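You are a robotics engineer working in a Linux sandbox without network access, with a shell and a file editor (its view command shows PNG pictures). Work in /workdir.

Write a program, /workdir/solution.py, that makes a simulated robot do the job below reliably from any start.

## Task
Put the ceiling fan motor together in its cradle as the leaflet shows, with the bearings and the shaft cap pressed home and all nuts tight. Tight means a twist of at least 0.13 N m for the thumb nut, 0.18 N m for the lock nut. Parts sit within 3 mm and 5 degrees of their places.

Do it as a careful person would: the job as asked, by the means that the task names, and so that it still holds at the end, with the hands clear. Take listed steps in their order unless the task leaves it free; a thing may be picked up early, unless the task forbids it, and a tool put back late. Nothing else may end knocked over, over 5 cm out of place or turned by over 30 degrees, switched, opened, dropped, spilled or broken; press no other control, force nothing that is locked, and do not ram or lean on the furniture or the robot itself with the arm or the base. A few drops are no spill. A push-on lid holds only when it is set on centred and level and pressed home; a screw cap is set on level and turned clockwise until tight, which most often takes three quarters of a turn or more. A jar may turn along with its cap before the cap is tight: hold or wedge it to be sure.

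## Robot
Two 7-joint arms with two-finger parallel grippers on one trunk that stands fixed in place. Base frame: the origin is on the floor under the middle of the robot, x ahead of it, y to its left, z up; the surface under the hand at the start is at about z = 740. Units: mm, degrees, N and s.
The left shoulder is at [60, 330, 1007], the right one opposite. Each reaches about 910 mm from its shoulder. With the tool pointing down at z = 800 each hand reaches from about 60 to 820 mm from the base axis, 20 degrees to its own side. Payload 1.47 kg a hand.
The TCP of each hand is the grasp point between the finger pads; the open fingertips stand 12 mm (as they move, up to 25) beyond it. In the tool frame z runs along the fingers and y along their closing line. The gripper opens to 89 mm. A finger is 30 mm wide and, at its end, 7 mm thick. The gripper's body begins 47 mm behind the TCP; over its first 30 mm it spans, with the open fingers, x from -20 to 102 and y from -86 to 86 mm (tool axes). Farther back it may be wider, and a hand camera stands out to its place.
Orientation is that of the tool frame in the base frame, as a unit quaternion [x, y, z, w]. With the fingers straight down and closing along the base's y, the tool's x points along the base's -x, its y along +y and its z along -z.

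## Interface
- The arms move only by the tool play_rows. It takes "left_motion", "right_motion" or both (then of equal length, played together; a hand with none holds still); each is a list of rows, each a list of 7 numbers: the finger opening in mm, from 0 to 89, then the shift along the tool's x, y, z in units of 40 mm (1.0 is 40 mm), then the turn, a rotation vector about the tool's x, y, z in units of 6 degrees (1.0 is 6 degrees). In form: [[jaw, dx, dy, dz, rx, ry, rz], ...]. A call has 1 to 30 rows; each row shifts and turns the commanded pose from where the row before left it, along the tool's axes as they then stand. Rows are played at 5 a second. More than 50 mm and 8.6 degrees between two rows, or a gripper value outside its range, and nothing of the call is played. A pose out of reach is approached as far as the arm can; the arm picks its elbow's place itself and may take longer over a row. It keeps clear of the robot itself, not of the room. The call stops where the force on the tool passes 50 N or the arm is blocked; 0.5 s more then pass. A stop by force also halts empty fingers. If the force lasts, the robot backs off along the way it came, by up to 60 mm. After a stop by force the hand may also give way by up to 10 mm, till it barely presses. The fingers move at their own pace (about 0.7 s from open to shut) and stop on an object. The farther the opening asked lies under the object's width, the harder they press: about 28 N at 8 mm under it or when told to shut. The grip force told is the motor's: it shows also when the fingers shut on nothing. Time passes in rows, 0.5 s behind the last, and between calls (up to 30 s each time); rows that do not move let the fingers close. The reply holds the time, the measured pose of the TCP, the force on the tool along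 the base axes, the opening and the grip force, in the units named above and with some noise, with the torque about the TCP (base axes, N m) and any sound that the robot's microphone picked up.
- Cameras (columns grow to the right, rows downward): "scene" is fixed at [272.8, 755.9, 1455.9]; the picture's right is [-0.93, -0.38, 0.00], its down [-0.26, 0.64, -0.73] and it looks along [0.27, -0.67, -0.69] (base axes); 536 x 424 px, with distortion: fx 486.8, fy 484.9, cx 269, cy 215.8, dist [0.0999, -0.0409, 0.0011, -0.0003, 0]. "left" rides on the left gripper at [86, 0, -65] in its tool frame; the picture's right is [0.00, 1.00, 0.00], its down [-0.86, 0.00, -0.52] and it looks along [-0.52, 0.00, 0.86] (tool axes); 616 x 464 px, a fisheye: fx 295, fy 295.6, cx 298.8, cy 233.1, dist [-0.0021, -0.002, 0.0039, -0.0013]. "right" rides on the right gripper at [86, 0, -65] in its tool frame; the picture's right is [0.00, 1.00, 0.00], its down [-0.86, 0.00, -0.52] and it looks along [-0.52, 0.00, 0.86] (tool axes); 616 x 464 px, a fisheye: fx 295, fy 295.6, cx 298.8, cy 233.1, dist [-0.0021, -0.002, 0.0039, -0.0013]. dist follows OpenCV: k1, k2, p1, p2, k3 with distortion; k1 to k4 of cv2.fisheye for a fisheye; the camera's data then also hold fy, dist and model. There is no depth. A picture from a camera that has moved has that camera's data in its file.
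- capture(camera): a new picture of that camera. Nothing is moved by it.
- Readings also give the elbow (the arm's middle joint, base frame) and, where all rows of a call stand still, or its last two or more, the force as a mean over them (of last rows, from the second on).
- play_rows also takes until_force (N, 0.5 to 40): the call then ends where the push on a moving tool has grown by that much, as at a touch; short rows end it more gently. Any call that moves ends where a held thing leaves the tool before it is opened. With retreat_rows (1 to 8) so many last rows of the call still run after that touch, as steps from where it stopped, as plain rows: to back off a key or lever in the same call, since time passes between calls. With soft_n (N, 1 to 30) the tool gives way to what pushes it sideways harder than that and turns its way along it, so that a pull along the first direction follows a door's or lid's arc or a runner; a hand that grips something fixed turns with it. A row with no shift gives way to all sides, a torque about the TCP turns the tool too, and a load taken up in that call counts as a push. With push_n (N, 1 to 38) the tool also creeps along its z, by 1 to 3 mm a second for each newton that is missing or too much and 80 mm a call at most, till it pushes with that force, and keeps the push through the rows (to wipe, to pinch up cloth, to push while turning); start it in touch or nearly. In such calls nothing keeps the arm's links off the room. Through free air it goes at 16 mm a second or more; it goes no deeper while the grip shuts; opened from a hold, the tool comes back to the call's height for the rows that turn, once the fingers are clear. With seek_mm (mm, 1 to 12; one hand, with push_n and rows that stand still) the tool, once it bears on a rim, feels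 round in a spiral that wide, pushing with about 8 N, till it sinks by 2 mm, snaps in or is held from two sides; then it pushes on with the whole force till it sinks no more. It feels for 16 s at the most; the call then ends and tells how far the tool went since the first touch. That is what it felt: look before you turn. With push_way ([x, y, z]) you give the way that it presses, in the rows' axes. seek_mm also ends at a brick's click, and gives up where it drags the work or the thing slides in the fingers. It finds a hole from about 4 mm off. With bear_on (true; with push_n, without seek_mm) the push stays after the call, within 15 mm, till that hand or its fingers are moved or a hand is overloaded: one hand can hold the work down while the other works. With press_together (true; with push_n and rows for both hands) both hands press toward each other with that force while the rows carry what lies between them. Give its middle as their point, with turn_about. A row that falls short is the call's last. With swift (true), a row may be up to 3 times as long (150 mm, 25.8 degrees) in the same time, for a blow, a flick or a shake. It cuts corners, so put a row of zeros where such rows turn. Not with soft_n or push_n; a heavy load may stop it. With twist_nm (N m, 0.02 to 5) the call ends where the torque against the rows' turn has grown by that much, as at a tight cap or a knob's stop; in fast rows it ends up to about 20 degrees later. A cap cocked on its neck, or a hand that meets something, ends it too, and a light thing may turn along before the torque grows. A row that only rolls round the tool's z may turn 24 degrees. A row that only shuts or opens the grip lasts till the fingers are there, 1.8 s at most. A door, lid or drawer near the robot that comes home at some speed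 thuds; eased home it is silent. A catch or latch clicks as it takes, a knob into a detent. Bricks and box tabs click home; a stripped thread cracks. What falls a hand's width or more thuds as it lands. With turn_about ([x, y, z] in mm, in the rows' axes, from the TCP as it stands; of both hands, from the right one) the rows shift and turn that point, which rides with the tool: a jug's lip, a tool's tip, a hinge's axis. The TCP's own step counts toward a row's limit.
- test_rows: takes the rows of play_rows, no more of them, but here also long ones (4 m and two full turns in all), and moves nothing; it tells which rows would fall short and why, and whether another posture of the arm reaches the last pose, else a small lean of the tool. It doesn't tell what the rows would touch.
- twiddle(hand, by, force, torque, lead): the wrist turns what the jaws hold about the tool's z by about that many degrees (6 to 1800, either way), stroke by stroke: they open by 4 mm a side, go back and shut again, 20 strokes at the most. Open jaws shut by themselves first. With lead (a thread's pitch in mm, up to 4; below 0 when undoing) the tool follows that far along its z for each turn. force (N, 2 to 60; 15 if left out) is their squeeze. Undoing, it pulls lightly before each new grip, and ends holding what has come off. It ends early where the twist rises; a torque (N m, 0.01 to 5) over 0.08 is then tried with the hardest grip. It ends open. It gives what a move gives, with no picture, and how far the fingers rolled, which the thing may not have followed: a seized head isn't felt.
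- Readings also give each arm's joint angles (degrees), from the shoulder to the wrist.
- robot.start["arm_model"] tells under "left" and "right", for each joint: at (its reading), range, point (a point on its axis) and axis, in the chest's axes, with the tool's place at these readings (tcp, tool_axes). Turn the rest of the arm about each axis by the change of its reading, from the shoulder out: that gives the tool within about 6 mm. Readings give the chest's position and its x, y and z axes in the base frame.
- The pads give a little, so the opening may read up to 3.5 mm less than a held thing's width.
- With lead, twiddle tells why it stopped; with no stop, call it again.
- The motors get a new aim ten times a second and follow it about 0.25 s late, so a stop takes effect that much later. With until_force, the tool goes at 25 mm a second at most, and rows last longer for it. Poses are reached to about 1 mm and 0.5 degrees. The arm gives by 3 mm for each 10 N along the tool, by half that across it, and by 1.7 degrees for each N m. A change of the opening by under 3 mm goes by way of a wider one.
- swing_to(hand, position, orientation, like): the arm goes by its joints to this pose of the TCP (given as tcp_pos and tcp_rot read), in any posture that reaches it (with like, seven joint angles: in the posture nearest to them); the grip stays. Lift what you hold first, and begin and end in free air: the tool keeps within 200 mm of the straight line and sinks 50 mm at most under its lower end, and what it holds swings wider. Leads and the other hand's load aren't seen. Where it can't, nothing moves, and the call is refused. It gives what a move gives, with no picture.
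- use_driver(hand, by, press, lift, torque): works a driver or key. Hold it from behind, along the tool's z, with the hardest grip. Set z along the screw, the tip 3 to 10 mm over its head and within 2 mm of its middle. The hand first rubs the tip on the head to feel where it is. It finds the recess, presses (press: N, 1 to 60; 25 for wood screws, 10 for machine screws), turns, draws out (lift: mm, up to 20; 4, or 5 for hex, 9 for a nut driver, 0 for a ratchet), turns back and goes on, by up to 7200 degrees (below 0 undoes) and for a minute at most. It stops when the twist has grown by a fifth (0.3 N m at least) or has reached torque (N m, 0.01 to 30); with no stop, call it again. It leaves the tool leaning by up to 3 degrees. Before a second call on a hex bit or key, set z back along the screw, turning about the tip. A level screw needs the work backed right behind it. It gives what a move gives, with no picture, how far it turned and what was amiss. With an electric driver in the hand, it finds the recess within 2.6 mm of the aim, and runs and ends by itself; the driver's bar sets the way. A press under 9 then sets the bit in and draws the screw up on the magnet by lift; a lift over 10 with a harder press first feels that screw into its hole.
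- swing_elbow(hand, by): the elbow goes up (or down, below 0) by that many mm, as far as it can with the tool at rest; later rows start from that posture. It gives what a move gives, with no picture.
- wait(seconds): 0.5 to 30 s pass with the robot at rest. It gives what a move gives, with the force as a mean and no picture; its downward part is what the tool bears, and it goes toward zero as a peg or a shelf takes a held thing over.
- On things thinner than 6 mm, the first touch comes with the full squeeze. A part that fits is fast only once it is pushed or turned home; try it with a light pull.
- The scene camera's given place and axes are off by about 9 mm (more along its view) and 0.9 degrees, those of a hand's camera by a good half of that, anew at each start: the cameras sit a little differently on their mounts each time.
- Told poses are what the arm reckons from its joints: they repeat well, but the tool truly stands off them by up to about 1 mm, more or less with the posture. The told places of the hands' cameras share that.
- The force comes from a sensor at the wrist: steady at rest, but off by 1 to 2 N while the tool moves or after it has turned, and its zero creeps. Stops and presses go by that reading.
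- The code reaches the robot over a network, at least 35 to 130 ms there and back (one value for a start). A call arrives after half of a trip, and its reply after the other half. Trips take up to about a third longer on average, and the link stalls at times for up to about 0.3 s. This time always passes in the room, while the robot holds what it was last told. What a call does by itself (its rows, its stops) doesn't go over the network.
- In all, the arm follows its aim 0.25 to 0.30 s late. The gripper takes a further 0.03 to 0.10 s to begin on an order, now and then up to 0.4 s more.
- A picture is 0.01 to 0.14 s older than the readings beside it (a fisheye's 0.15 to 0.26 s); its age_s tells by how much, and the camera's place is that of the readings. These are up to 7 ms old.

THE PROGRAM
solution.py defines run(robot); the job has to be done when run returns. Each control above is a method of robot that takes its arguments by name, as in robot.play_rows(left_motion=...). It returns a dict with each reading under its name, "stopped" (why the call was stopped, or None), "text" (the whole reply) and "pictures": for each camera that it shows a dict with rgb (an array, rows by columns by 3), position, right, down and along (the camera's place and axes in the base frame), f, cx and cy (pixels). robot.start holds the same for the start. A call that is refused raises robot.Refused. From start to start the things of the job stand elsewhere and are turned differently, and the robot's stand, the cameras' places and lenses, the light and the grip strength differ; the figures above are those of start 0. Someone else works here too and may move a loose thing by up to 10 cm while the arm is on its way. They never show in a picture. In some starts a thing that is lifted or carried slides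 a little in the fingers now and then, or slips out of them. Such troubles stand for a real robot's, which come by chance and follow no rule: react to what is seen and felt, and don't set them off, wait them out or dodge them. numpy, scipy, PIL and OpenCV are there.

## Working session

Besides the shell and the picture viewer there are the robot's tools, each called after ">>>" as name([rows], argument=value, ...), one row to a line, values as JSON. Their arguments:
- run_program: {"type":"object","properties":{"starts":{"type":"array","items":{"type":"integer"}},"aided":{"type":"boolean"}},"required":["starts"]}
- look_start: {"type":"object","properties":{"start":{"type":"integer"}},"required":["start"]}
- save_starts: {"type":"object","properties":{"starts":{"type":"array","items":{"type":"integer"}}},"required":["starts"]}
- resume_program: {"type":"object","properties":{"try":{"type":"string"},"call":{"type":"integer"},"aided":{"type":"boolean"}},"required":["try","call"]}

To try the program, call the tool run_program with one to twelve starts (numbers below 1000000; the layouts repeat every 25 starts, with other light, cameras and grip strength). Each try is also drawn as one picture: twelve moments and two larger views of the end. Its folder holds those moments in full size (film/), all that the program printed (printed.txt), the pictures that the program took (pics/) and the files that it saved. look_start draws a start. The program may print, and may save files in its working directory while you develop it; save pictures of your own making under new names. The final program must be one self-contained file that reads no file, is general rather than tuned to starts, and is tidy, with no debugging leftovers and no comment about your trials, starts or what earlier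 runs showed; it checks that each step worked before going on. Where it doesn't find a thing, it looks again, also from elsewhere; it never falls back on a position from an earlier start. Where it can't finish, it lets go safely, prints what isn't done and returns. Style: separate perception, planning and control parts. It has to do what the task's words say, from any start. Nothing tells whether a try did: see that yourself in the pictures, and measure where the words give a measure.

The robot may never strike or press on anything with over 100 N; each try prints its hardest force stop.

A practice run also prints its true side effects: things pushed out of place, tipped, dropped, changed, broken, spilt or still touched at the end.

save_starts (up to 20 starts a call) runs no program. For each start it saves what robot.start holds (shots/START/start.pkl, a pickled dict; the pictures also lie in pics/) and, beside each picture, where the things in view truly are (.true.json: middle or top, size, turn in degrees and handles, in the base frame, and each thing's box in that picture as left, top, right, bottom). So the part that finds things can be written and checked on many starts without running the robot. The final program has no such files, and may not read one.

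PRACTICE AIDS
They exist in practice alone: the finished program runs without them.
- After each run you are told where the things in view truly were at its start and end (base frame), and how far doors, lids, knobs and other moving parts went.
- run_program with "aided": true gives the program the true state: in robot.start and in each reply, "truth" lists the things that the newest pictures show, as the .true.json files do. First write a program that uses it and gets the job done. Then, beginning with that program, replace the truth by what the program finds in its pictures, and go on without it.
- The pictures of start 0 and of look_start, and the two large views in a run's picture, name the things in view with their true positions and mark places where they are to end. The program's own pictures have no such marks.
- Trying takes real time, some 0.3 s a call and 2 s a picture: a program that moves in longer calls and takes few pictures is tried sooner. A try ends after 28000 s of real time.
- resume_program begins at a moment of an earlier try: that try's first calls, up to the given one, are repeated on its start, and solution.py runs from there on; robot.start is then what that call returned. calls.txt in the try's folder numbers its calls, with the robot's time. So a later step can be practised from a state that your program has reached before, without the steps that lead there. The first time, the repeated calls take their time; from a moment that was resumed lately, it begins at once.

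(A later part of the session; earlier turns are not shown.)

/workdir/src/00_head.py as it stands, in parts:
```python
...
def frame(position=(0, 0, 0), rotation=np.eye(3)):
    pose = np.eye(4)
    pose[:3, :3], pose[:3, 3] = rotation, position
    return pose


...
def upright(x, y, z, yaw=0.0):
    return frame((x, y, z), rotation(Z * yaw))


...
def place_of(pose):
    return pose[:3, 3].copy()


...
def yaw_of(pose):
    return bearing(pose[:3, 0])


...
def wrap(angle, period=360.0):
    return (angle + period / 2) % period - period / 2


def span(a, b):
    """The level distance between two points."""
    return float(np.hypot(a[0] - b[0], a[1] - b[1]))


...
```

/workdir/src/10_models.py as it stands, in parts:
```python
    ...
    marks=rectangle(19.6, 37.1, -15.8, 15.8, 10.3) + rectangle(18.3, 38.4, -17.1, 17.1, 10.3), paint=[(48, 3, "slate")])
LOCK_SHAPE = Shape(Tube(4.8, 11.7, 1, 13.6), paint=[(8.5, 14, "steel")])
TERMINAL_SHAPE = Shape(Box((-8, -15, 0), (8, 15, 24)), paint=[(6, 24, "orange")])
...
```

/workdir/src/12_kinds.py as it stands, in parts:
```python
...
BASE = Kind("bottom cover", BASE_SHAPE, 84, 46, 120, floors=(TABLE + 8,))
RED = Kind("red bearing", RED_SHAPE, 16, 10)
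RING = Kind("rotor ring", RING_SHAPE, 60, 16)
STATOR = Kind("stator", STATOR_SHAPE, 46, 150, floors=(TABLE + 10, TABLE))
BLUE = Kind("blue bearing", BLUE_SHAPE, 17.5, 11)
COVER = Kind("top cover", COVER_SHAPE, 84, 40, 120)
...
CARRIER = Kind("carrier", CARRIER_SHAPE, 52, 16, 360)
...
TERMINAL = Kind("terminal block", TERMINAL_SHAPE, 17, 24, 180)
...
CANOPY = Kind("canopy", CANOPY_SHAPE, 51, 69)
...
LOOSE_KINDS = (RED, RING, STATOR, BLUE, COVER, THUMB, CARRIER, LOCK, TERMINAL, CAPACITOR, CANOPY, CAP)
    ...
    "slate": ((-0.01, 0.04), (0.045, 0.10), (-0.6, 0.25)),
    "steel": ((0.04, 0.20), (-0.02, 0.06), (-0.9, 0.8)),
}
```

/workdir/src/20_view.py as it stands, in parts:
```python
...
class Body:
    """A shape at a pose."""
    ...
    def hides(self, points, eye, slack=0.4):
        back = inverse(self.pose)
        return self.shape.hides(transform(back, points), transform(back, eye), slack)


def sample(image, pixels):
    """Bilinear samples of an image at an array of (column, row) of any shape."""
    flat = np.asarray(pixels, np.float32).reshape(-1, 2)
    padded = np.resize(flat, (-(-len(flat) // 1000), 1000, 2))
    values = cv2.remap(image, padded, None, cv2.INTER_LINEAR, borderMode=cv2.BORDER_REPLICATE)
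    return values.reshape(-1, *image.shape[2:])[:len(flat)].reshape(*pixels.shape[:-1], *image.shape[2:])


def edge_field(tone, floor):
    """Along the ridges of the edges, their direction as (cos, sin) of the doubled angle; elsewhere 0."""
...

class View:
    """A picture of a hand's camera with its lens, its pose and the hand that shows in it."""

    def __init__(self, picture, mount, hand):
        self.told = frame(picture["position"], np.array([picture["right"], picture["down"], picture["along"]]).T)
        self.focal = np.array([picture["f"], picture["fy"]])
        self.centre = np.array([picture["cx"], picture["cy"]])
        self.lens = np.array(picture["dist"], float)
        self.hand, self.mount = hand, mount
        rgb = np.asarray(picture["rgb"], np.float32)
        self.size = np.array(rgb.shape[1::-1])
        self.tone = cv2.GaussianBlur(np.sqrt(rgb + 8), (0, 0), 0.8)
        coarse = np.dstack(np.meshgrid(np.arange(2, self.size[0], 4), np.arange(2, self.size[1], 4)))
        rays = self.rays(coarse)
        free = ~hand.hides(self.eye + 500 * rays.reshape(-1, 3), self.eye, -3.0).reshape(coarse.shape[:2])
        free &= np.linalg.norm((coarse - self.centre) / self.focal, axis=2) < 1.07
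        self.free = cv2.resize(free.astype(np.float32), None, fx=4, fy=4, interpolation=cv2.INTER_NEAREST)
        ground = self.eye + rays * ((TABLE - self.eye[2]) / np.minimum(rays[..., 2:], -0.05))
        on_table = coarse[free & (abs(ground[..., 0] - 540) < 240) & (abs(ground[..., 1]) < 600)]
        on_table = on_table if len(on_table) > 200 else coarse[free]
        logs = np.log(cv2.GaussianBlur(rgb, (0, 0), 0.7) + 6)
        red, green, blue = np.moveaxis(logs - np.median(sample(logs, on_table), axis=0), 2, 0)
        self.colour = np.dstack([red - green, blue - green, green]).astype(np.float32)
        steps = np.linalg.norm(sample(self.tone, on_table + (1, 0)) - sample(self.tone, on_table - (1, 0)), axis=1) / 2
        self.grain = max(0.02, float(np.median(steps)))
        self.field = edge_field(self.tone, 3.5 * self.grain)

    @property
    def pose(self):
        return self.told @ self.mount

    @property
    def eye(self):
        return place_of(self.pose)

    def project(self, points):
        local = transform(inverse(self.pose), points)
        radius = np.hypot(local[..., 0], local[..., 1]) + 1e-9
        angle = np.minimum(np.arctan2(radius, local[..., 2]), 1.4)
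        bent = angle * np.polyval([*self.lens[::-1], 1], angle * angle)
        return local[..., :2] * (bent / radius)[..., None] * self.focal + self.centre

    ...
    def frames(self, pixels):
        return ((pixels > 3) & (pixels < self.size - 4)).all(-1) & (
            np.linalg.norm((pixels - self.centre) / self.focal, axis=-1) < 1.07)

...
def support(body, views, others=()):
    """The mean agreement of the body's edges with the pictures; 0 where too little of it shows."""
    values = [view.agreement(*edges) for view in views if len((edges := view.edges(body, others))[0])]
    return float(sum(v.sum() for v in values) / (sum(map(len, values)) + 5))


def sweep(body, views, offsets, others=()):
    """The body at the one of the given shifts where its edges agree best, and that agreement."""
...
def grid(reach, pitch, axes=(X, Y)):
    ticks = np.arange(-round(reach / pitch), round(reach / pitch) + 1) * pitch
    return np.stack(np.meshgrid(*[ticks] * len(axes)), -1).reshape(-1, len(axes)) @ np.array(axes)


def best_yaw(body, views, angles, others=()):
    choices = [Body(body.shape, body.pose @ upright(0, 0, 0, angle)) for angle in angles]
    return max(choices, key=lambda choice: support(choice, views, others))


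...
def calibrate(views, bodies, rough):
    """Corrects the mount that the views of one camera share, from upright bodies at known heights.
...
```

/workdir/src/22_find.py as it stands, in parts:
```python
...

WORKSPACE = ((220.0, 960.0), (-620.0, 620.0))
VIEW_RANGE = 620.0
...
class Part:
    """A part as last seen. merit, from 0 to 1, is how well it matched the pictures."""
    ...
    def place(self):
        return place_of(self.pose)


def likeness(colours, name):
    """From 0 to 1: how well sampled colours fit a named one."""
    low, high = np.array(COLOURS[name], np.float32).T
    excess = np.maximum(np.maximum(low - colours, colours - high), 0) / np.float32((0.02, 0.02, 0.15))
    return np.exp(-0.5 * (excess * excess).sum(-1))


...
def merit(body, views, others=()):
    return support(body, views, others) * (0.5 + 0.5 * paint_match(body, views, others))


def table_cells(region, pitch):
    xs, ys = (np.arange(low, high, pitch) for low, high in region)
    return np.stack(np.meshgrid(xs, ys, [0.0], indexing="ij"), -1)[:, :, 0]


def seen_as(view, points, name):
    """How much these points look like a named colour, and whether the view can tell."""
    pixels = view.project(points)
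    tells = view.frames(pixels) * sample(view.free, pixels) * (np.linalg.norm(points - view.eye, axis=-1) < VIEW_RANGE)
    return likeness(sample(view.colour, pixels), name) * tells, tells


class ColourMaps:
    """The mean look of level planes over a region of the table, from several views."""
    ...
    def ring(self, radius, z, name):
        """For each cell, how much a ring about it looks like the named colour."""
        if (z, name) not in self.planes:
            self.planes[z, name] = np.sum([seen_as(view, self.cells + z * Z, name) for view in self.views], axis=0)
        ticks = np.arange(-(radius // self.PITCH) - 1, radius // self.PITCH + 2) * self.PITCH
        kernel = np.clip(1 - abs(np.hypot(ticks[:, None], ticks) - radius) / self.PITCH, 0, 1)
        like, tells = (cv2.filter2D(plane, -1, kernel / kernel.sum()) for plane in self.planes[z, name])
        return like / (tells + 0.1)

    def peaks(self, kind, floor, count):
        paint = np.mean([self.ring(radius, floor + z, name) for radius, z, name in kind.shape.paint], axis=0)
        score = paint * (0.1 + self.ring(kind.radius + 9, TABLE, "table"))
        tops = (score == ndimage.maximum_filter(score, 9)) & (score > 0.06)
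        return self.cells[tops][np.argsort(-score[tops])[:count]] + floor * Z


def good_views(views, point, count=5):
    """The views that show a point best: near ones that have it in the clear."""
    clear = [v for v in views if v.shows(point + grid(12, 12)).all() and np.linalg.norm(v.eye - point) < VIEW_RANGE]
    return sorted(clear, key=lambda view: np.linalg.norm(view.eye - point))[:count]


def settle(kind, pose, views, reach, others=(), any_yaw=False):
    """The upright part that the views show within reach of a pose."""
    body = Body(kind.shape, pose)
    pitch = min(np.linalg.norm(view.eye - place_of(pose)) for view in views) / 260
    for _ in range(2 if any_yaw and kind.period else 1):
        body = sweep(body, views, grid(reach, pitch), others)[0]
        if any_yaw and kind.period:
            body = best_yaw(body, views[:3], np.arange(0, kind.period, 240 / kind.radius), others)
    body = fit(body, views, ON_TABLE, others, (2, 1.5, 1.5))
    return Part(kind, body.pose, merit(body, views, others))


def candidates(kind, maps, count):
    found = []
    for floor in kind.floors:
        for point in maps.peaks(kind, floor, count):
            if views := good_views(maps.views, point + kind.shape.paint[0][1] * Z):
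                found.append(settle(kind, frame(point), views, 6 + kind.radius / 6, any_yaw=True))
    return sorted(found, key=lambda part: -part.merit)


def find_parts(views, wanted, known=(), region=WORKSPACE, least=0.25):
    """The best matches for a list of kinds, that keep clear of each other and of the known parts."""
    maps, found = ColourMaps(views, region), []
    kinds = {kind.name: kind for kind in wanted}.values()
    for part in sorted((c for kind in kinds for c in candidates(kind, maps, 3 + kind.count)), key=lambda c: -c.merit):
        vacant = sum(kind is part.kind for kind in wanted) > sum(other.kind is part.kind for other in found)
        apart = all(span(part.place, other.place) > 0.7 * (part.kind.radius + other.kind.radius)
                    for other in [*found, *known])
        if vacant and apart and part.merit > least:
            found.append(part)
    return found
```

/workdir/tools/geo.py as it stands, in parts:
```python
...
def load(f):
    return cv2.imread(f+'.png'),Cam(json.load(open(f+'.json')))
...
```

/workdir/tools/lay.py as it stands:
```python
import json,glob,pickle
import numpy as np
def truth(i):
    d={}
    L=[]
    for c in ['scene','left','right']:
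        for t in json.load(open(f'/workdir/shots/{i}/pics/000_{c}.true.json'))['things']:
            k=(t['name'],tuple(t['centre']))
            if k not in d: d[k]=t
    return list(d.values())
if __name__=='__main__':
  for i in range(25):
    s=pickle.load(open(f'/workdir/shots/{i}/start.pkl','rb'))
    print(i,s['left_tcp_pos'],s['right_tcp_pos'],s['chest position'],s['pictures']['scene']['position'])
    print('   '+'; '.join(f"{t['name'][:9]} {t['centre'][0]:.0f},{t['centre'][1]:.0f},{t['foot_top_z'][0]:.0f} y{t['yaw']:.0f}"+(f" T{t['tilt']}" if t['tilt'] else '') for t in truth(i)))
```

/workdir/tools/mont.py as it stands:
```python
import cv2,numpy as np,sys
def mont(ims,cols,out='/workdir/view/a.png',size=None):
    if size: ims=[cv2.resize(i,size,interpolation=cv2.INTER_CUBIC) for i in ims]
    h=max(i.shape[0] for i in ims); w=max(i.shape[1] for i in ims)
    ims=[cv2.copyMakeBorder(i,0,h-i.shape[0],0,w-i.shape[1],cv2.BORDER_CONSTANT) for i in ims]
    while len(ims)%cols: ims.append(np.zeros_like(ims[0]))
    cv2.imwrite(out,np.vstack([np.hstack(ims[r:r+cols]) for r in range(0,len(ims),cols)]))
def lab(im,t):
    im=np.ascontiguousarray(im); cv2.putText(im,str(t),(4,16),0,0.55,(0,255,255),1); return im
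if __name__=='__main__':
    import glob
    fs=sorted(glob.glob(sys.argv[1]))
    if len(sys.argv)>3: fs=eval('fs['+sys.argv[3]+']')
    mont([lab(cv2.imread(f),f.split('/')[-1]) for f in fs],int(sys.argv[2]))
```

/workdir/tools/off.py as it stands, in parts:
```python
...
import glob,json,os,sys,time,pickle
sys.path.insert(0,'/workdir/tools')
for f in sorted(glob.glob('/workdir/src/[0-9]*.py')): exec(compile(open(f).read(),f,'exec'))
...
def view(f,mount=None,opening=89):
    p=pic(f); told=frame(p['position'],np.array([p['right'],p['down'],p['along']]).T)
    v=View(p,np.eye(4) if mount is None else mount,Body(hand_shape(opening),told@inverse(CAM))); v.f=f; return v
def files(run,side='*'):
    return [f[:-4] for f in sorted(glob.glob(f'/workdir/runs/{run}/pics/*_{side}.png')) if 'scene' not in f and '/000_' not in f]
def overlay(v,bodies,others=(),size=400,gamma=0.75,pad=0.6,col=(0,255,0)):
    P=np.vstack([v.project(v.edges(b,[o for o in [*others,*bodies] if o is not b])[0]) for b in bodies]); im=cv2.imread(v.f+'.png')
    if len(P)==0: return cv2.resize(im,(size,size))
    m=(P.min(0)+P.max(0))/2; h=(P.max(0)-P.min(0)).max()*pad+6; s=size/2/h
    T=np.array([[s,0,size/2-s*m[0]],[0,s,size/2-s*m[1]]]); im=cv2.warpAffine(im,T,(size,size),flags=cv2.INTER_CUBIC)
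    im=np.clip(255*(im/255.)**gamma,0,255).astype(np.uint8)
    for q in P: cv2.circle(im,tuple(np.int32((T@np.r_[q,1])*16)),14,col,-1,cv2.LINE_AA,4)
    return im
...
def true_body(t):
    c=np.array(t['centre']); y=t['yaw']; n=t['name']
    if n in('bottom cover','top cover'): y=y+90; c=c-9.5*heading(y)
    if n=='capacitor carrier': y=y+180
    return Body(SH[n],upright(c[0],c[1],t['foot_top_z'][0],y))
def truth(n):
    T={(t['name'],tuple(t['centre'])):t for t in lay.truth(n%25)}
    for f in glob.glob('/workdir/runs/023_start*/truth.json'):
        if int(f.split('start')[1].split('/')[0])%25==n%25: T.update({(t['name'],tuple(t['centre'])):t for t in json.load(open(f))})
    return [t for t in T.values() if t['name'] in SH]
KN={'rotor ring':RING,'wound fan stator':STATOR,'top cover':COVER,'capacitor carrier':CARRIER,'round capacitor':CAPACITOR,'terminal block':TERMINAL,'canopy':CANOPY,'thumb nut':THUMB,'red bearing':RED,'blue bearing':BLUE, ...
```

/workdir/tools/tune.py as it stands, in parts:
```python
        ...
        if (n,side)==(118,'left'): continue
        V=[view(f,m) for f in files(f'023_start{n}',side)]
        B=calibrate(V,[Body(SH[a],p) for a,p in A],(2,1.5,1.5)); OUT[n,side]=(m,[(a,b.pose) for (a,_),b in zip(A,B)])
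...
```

View /workdir/view/a.png

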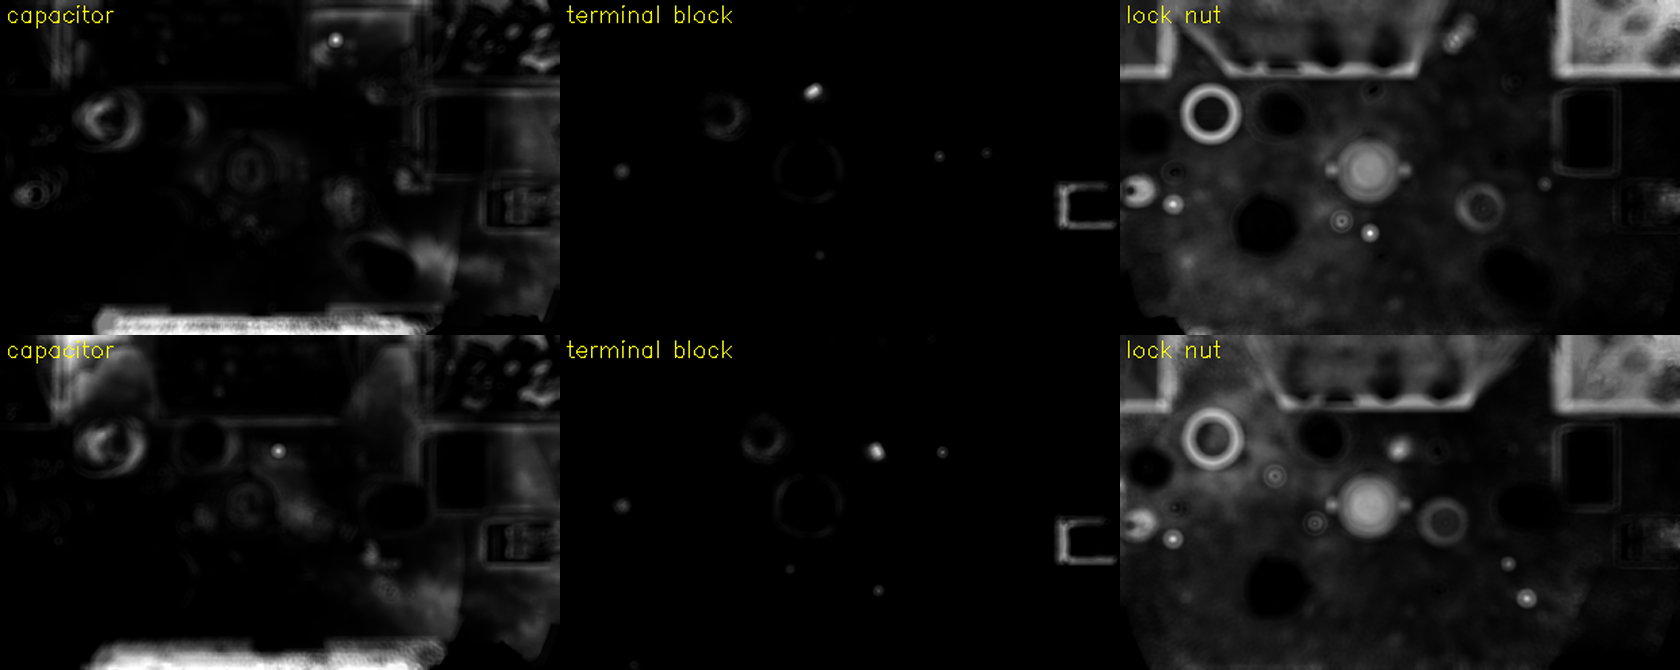

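```bash
cd /workdir/src && python3 - <<'EOF'
s=open('22_find.py').read()
s=s.replace('''        score = paint * (0.1 + self.ring(kind.radius + 9, TABLE, "table"))
''','''        _, z, name = kind.shape.paint[0]
        around = kind.radius + 9
        score = paint * (0.1 + self.ring(around, TABLE, "table")) * (1.1 - self.ring(around, floor + z, name))
''')
i=s.index('def settle'); j=s.index('def candidates')
s=s[:i]+'''def settle(kind, pose, views, reach, others=(), any_yaw=False):
    """The upright part that the views show within reach of a pose."""
    offsets = grid(reach, min(np.linalg.norm(view.eye - place_of(pose)) for view in views) / 260)
    yaws = np.arange(0, kind.period, 200 / kind.radius) if any_yaw else []
    tries = yaws if any_yaw and kind is TERMINAL else [0]
    body = max((sweep(Body(kind.shape, pose @ upright(0, 0, 0, yaw)), views, offsets, others) for yaw in tries),
               key=lambda result: result[1])[0]
    if len(yaws):
        body = best_yaw(body, views[:3], yaws, others)
    body = fit(body, views, ON_TABLE, others, (2, 1.5, 1.5))
    return Part(kind, body.pose, merit(body, views, others))


'''+s[j:]
s=s.replace("6 + kind.radius / 6","5 + kind.radius / 8")
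open('22_find.py','w').write(s)
s=open('10_models.py').read()
s=s.replace('paint=[(8.5, 14, "steel")]','paint=[(8.5, 14, "steel"), (11.7, 7, "shaded steel")]')
open('10_models.py','w').write(s)
s=open('12_kinds.py').read()
s=s.replace('''(-0.9, 0.8)),
}''','''(-0.9, 0.8)),
    "shaded steel": ((-0.04, 0.14), (-0.04, 0.05), (-1.4, -0.2)),
}''')
open('12_kinds.py','w').write(s)
EOF
cd /workdir; cat > /tmp/t7.py <<'EOF'
import sys; sys.path.insert(0,'/workdir/tools')
from off import *
for n in map(int,sys.argv[1:]):
    T=truth(n); t0=time.time(); VV={s:[view(f,m) for f in files(f'023_start{n}',s)] for s,m in(('left',np.eye(4)),('right',np.eye(4)))}
    base=find_parts(VV['left'][:4],[BASE],least=0.18)[0]
    for V in VV.values(): B=calibrate(V[4:],[base.body],True)
    V=VV['left']+VV['right']; F=find_parts(V,[RED,RING,BLUE,COVER,CARRIER,CANOPY],[base])
    for W in VV.values(): calibrate(W,B+[p.body for p in F],False)
    maps=ColourMaps(V,WORKSPACE); s='%d %d found; '%(n,len(F))
    for k in LOOSE_KINDS:
        tb=[true_body(t) for t in T if KN[t['name']] is k]; c=candidates(k,maps,3+k.count); s+=k.name[:7]+':'
        for p in c[:k.count+1]:
            d=min([(span(p.place,place_of(b.pose))+abs(p.place[2]-b.pose[2,3]),wrap(yaw_of(p.pose)-yaw_of(b.pose),k.period or 1)) for b in tb] or [(99,0)])
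            s+=' %.2f%s'%(p.merit,('*'+('%.0f'%d[1] if k.period else '')) if d[0]<4 else '(%d,%d)'%tuple(p.place[:2]) if p.merit>0.3 and k is not STATOR else '')
        s+='; '
    print(s,'%.1f'%(time.time()-t0),flush=True)
EOF
(python3 /tmp/t7.py 112 113 114 115 > /tmp/a.txt & python3 /tmp/t7.py 116 117 118 119 > /tmp/b.txt; wait); cat /tmp/a.txt /tmp/b.txt
```

```text
112 6 found; red bea: 0.80* 0.16; rotor r: 0.77* 0.09; stator: 0.48* 0.30; blue be: 0.59*; top cov: 0.60*-0 0.18; thumb n: 0.54* 0.51* 0.43* 0.14; carrier: 0.53*1 0.08; lock nu: 0.68* 0.43(507,501); termina: 0.54*0 0.29; capacit: 0.43* 0.04; canopy: 0.63* 0.11; shaft c: 0.66* 0.45(897,-607);  27.1
113 6 found; red bea: 0.73* 0.15; rotor r: 0.75* 0.08; stator: 0.42* 0.33; blue be: 0.72* 0.01; top cov: 0.64*0 0.11; thumb n: 0.57* 0.56* 0.44* 0.07; carrier: 0.57*0 0.06; lock nu: 0.53* 0.25; termina: 0.51*0 0.17; capacit: 0.52* 0.01; canopy: 0.63* 0.11; shaft c: 0.73* 0.41(894,-603);  24.6
114 6 found; red bea: 0.49* 0.15; rotor r: 0.70* 0.08; stator: 0.39* 0.31; blue be: 0.65*; top cov: 0.61*-0 0.11; thumb n: 0.45* 0.40* 0.34* 0.13; carrier: 0.50*1 0.10; lock nu: 0.53* 0.40(507,553); termina: 0.39*2 0.12; capacit: 0.43* 0.03; canopy: 0.62* 0.10; shaft c: 0.70* 0.22;  22.4
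115 6 found; red bea: 0.56* 0.14; rotor r: 0.77* 0.06; stator: 0.41* 0.32; blue be: 0.61*; top cov: 0.67*-1 0.12; thumb n: 0.56* 0.44* 0.43* 0.12; carrier: 0.62*-0 0.07; lock nu: 0.22 0.13; termina: 0.50*1 0.18; capacit: 0.42* 0.02; canopy: 0.61* 0.15; shaft c: 0.71* 0.03;  24.3
116 6 found; red bea: 0.61* 0.14; rotor r: 0.71* 0.08; stator: 0.38* 0.32; blue be: 0.55*; top cov: 0.56*-0 0.09; thumb n: 0.40* 0.36* 0.33* 0.10; carrier: 0.56*-0 0.06; lock nu: 0.55* 0.24; termina: 0.42*0 0.17; capacit: 0.08 0.04; canopy: 0.57* 0.16; shaft c: 0.64* 0.04;  27.3
117 6 found; red bea: 0.57* 0.13; rotor r: 0.72* 0.07; stator: 0.34* 0.27; blue be: 0.62*; top cov: 0.50*-0 0.11; thumb n: 0.54* 0.49* 0.41* 0.09; carrier: 0.49*0 0.03; lock nu: 0.58* 0.03; termina: 0.41*1 0.10; capacit: 0.42* 0.08; canopy: 0.62* 0.12; shaft c: 0.73* 0.28;  25.1
118 6 found; red bea: 0.51* 0.14; rotor r: 0.68* 0.12; stator: 0.46* 0.31; blue be: 0.58*; top cov: 0.62*0 0.10; thumb n: 0.58* 0.57* 0.48* 0.13; carrier: 0.53*0 0.12; lock nu: 0.60* 0.40(507,551); termina: 0.37*-2 0.13; capacit: 0.44* 0.01; canopy: 0.59* 0.10; shaft c: 0.77* 0.25;  24.3
119 6 found; red bea: 0.71* 0.19; rotor r: 0.80* 0.07; stator: 0.39* 0.30; blue be: 0.56*; top cov: 0.59*-0 0.12; thumb n: 0.56* 0.55* 0.50* 0.07; carrier: 0.50*0 0.03; lock nu: 0.60* 0.24; termina: 0.49*-1 0.15; capacit: 0.42* 0.03; canopy: 0.57* 0.13; shaft c: 0.66* 0.04;  24.7
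```

```bash
cd /workdir; cat > /tmp/t9.py <<'EOF'
import sys; sys.path.insert(0,'/workdir/tools')
from off import *
OUT=pickle.load(open('/workdir/view/cal.pkl','rb')); ims=[]
for n,k in ((115,LOCK),(116,CAPACITOR)):
    T=truth(n); V=[view(f,OUT[n,s][0]) for s in('left','right') for f in files(f'023_start{n}',s)]; maps=ColourMaps(V,WORKSPACE)
    b=[true_body(t) for t in T if KN[t['name']] is k][0]
    print(n,k.name,place_of(b.pose),[tuple(int(c) for c in p[:2]) for p in maps.peaks(k,740,12)])
    G=good_views(V,place_of(b.pose)+k.height*Z,10); ims+=[lab(overlay(v,[b],size=180,pad=1.5),'%.2f %d'%(support(b,[v]),np.linalg.norm(v.eye-place_of(b.pose)))) for v in G]; ims+=[ims[0]*0]*(10-len(G))
mont(ims,10)
EOF
python3 /tmp/t9.py
```

```text
115 lock nut [ 838. -202.  740.] [(493, -158), (706, -215), (622, -572), (835, -200), (691, -545), (508, 505), (589, -548), (634, -542), (904, 472), (958, 442), (958, 415), (607, -341)]
116 capacitor [ 868. -152.  740.] [(268, -275), (247, 172), (256, -356), (247, 85), (262, -230), (250, -125), (253, 358), (673, 373), (250, -167), (958, -254), (244, 49), (247, 247)]
```

View /workdir/view/a.png

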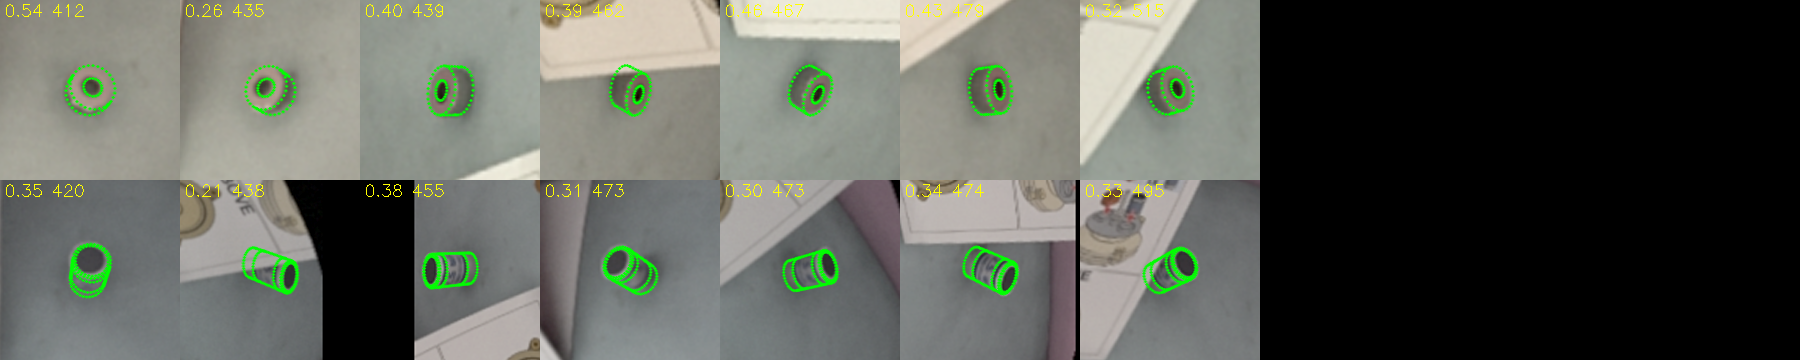

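```bash
cd /workdir/src && python3 - <<'EOF'
s=open('22_find.py').read()
s=s.replace("(1.1 - self.ring(around, floor + z, name))","(1.1 - self.ring(around, floor + z, name)) ** 2")
s=s.replace("WORKSPACE = ((220.0, 960.0), (-620.0, 620.0))","WORKSPACE = ((250.0, 950.0), (-580.0, 580.0))")
s=s.replace("def candidates(kind, maps, count):\n    found = []","def candidates(kind, maps):\n    found = []")
s=s.replace("maps.peaks(kind, floor, count)","maps.peaks(kind, floor, 3 if kind.radius > 30 else 9)")
s=s.replace("candidates(kind, maps, 3 + kind.count)","candidates(kind, maps)")
s+='''

class Relief:
    """An upper bound of the height of whatever stands on the table, the known parts left out.

    A point is free where a view sees bare table behind it. What no view sees past is taken
    to rise away from the robot as the leaning leaflets do.
    """
    PITCH = 5.0
    REGION = ((150.0, 1100.0), (-700.0, 700.0))
    LEVELS = (0, 15, 30, 50, 75, 105, 140)

    def __init__(self, views, parts):
        cells = table_cells(self.REGION, self.PITCH)
        heights = np.full(cells.shape[:2], 300.0)
        for level in self.LEVELS[::-1]:
            bare, tells = np.sum([seen_as(view, cells + (TABLE + level) * Z, "table") for view in views], axis=0)
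            heights[(bare > 0.3 * tells) & (bare > 0.6)] = level
        for part in parts:
            heights[np.linalg.norm(cells - part.place * (1, 1, 0), axis=2) < part.kind.radius + 14] = 0
        heights[cells[..., 0] < WORKSPACE[0][0] + 40] = 0
        heights = ndimage.grey_opening(heights, 3)
        for row in range(1, len(heights)):
            heights[row] = np.minimum(heights[row], heights[row - 1] + 2.5 * self.PITCH + 20 * (heights[row - 1] == 0))
        self.heights = heights
        steps = np.arange(0, 320, self.PITCH)
        self.room = self.PITCH * ndimage.distance_transform_edt(steps >= heights[..., None]).astype(np.float32)

    def clearance(self, points):
        """How far the points are from anything in the relief."""
        origin = (self.REGION[0][0], self.REGION[1][0], TABLE)
        return ndimage.map_coordinates(self.room, ((points - origin) / self.PITCH).T, order=1, mode="nearest")
'''
open('22_find.py','w').write(s)
EOF
cd /workdir; sed -i 's/candidates(k,maps,3+k.count)/candidates(k,maps)/' /tmp/t7.py; (python3 /tmp/t7.py 115 112 > /tmp/a.txt & python3 /tmp/t7.py 116 114 > /tmp/b.txt; wait); cat /tmp/a.txt /tmp/b.txt
cat > /tmp/t10.py <<'EOF'
import sys; sys.path.insert(0,'/workdir/tools')
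from off import *
OUT=pickle.load(open('/workdir/view/cal.pkl','rb')); ims=[]
for n in range(112,120):
    T=truth(n); V=[view(f,OUT[n,s][0]) for s in('left','right') for f in files(f'023_start{n}',s)]
    P=[Part(KN[t['name']],true_body(t).pose) for t in T]; t0=time.time(); R=Relief(V,P); print('%.1f'%(time.time()-t0),end=' ')
    im=cv2.applyColorMap(np.uint8(np.sqrt(R.heights[::-1,::-1]/300)*255),cv2.COLORMAP_VIRIDIS); im=cv2.resize(im,None,fx=2,fy=2,interpolation=cv2.INTER_NEAREST)
    for p in P: cv2.circle(im,(int((697.5-p.place[1])*.4),int((1097.5-p.place[0])*.4)),int(p.kind.radius*.4),(0,0,255),1)
    ims.append(lab(im,n))
mont(ims,3)
EOF
python3 /tmp/t10.py
```

```text
115 6 found; red bea: 0.56* 0.09; rotor r: 0.77* 0.03; stator: 0.42* 0.32; blue be: 0.61*; top cov: 0.67*-1 0.11; thumb n: 0.55* 0.47* 0.42* 0.12; carrier: 0.62*-0 0.02; lock nu: 0.46* 0.22; termina: 0.41*0 0.30(461,-573); capacit: 0.43* 0.05; canopy: 0.61* 0.15; shaft c: 0.71* 0.06;  24.2
112 6 found; red bea: 0.80* 0.05; rotor r: 0.77* 0.04; stator: 0.48* 0.30; blue be: 0.59*; top cov: 0.60*-0 0.18; thumb n: 0.54* 0.51* 0.43* 0.14; carrier: 0.52*1 0.06; lock nu: 0.68* 0.43(507,501); termina: 0.54*0 0.28; capacit: 0.43* 0.05; canopy: 0.63* 0.10; shaft c: 0.66* 0.19;  25.0
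116 6 found; red bea: 0.61* 0.13; rotor r: 0.71* 0.04; stator: 0.38* 0.31; blue be: 0.55*; top cov: 0.56*-0 0.10; thumb n: 0.40* 0.36* 0.33* 0.10; carrier: 0.56*0 0.05; lock nu: 0.55* 0.24; termina: 0.43*0 0.29; capacit: 0.07 0.05; canopy: 0.57* 0.08; shaft c: 0.64* 0.07;  23.9
114 6 found; red bea: 0.49* 0.11; rotor r: 0.70* 0.07; stator: 0.39* 0.31; blue be: 0.65*; top cov: 0.61*-0 0.11; thumb n: 0.45* 0.40* 0.31* 0.13; carrier: 0.50*1 0.02; lock nu: 0.53* 0.40(507,553); termina: 0.39*2 0.31(462,-530); capacit: 0.43* 0.13; canopy: 0.62* 0.11; shaft c: 0.70* 0.22;  23.6
1.6 1.6 1.6 1.6 1.6 1.6 1.6 1.6 
```

View /workdir/view/a.png

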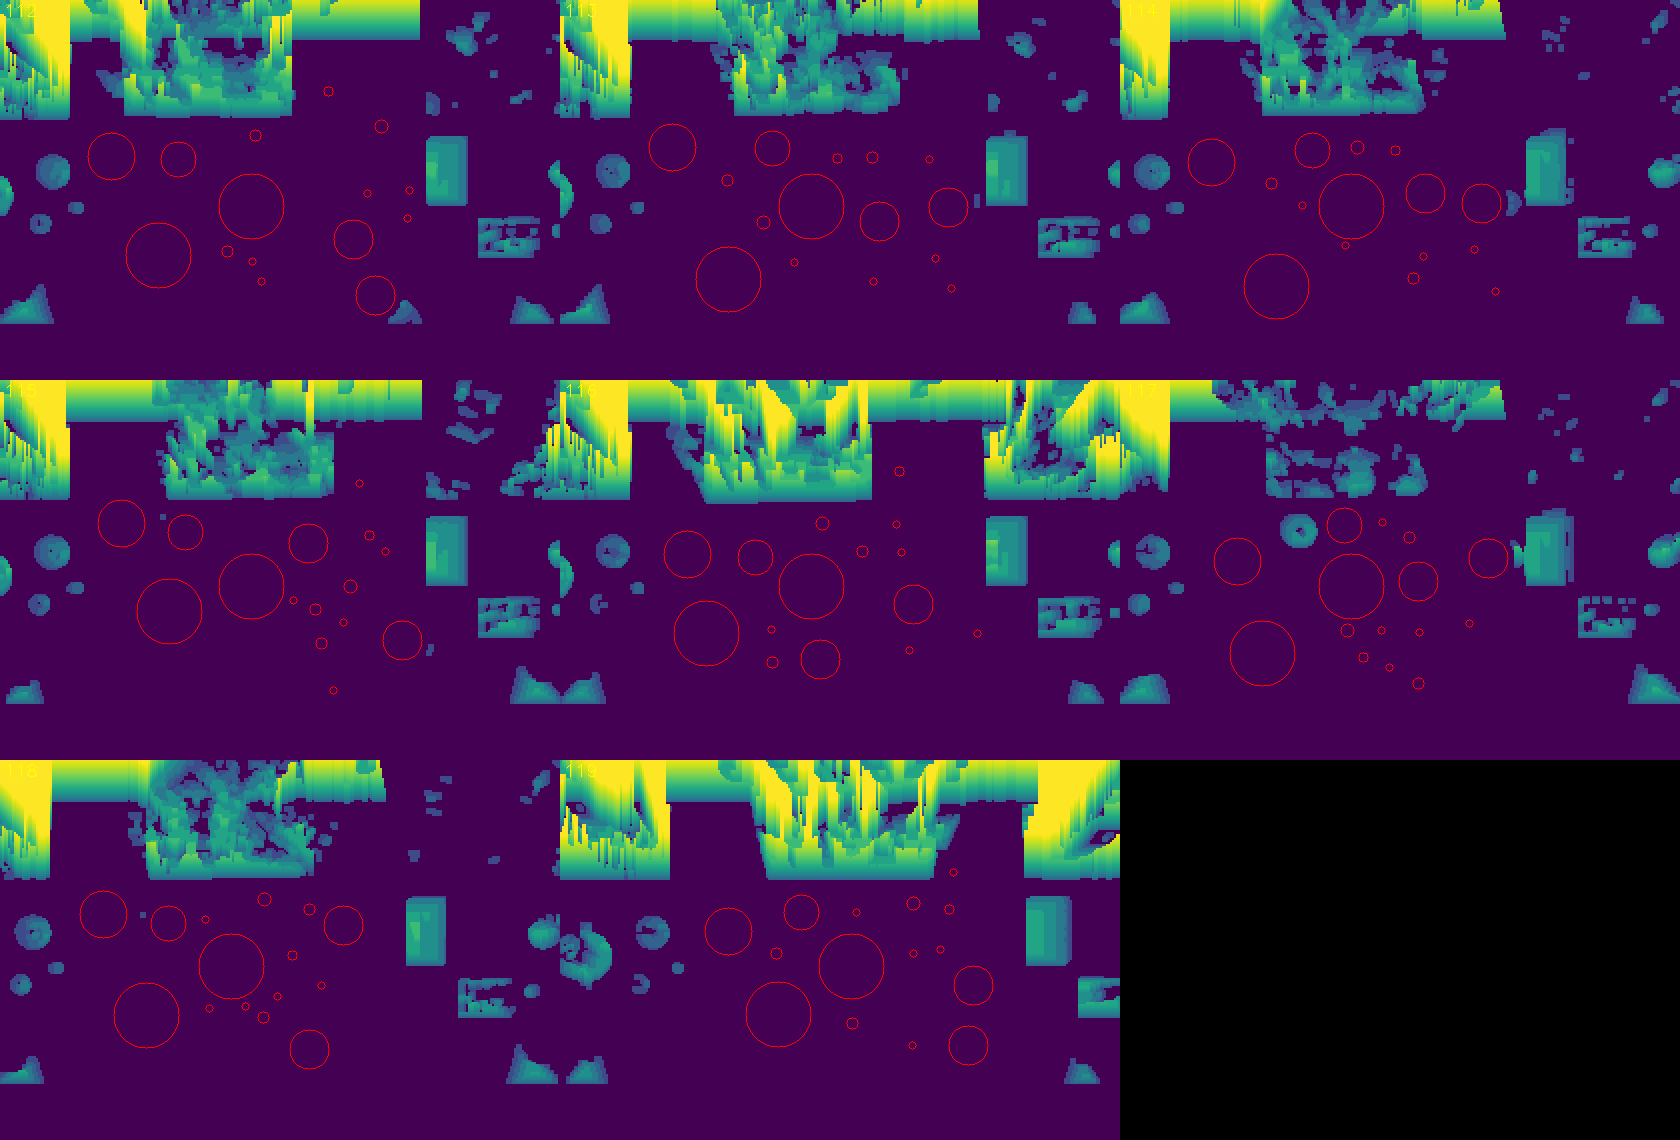

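```bash
cd /workdir/src && python3 - <<'EOF'
s=open('20_view.py').read()
i=s.index('class View'); j=s.index('    @property\n    def pose')
s=s[:i]+'''class View:
    """A picture of a hand's camera with its lens, its pose and the hand that shows in it."""

    def __init__(self, picture, mount, hand):
        self.told = frame(picture["position"], np.array([picture["right"], picture["down"], picture["along"]]).T)
        self.focal = np.array([picture["f"], picture["fy"]])
        self.centre = np.array([picture["cx"], picture["cy"]])
        self.lens = np.array(picture["dist"], float)
        self.hand, self.mount = hand, mount
        rgb = np.asarray(picture["rgb"], np.float32)
        self.size = np.array(rgb.shape[1::-1])
        coarse = np.dstack(np.meshgrid(np.arange(2, self.size[0], 4), np.arange(2, self.size[1], 4)))
        rays = self.rays(coarse)
        free = self.frames(coarse) & ~hand.hides(self.eye + 500 * rays.reshape(-1, 3), self.eye, -3.0).reshape(rays.shape[:2])
        ground = self.eye + rays * ((TABLE - self.eye[2]) / np.minimum(rays[..., 2:], -0.05))
        on_table = free & (abs(ground[..., 0] - 540) < 240) & (abs(ground[..., 1]) < 600)
        on_table = coarse[on_table if on_table.sum() > 200 else free]
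        self.free = self.enlarged(free)
        self.tone = cv2.GaussianBlur(np.sqrt(rgb + 8), (0, 0), 0.8)
        grain = np.linalg.norm(sample(self.tone, on_table + (1, 0)) - sample(self.tone, on_table - (1, 0)), axis=1) / 2
        self.field = edge_field(self.tone, 3.5 * max(0.02, float(np.median(grain))))
        logs = np.log(cv2.GaussianBlur(rgb, (0, 0), 0.7) + 6)
        red, green, blue = np.moveaxis(logs - np.median(sample(logs, on_table), axis=0), 2, 0)
        shade = cv2.medianBlur(np.uint8(100 * np.clip(sample(green, coarse) * free + 0.5, 0, 0.7)), 25) / 100 - 0.5
        self.colour = np.dstack([red - green, blue - green, green - self.enlarged(shade)])

    def enlarged(self, coarse):
        return cv2.resize(coarse.astype(np.float32), tuple(map(int, self.size)))

'''+s[j:]
open('20_view.py','w').write(s)
s=open('22_find.py').read()
s=s.replace('''def seen_as(view, points, name):
    """How much these points look like a named colour, and whether the view can tell."""
    pixels = view.project(points)
    tells = view.frames(pixels) * sample(view.free, pixels) * (np.linalg.norm(points - view.eye, axis=-1) < VIEW_RANGE)
    return likeness(sample(view.colour, pixels), name) * tells, tells
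''','''def pooled(views, images, points):
    """The sum of what the views' images hold at these points, and how many of the views can tell."""
    total = np.zeros((2, *points.shape[:-1]), np.float32)
    for view, image in zip(views, images):
        pixels = view.project(points)
        tells = view.frames(pixels) * sample(view.free, pixels) * (np.linalg.norm(points - view.eye, axis=-1) < VIEW_RANGE)
        total += sample(image, pixels) * tells, tells
    return total


def bare_table(view):
    """The pixels of the wide, smooth stretches that have the table's colour."""
    smooth = cv2.dilate(np.linalg.norm(view.field, axis=2), np.ones((3, 3))) < 0.45
    labels = ndimage.label(smooth & (likeness(view.colour, "table") > 0.3) & (view.free > 0.5))[0]
    areas = np.bincount(labels.ravel())
    areas[0] = 0
    return cv2.morphologyEx(np.float32(areas[labels] > 0.03 * labels.size), cv2.MORPH_CLOSE, np.ones((5, 5)))
''')
s=s.replace('''np.sum([seen_as(view, self.cells + z * Z, name) for view in self.views], axis=0)''','''pooled(self.views, [likeness(view.colour, name) for view in self.views], self.cells + z * Z)''')
s=s.replace('''        heights = np.full(cells.shape[:2], 300.0)
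''','''        heights, masks = np.full(cells.shape[:2], 300.0), [bare_table(view) for view in views]
''')
s=s.replace('''np.sum([seen_as(view, cells + (TABLE + level) * Z, "table") for view in views], axis=0)''','''pooled(views, masks, cells + (TABLE + level) * Z)''')
s=s.replace("heights[(bare > 0.3 * tells) & (bare > 0.6)] = level","heights[(bare > 0.15 * tells) & (bare > 0.6)] = level")
open('22_find.py','w').write(s)
EOF
cd /workdir; (python3 /tmp/t7.py 116 117 > /tmp/a.txt & python3 /tmp/t10.py; wait); cat /tmp/a.txt
```

```text
1.6 1.6 1.6 1.5 1.6 1.7 1.5 1.5 116 6 found; red bea: 0.61* 0.13; rotor r: 0.72* 0.04; stator: 0.38* 0.31; blue be: 0.55*; top cov: 0.56*-0 0.10; thumb n: 0.40* 0.36* 0.33* 0.09; carrier: 0.56*-0 0.05; lock nu: 0.55* 0.34(506,506); termina: 0.44*1 0.29; capacit: 0.30* 0.07; canopy: 0.56* 0.08; shaft c: 0.64* 0.37(737,40);  28.7
117 6 found; red bea: 0.57* 0.14; rotor r: 0.72* 0.07; stator: 0.34* 0.26; blue be: 0.62* 0.01; top cov: 0.50*0 0.10; thumb n: 0.54* 0.48* 0.41* 0.13; carrier: 0.49*0 0.07; lock nu: 0.58* 0.33(506,553); termina: 0.41*1 0.25; capacit: 0.41* 0.10; canopy: 0.62* 0.05; shaft c: 0.73* 0.22;  25.0
```

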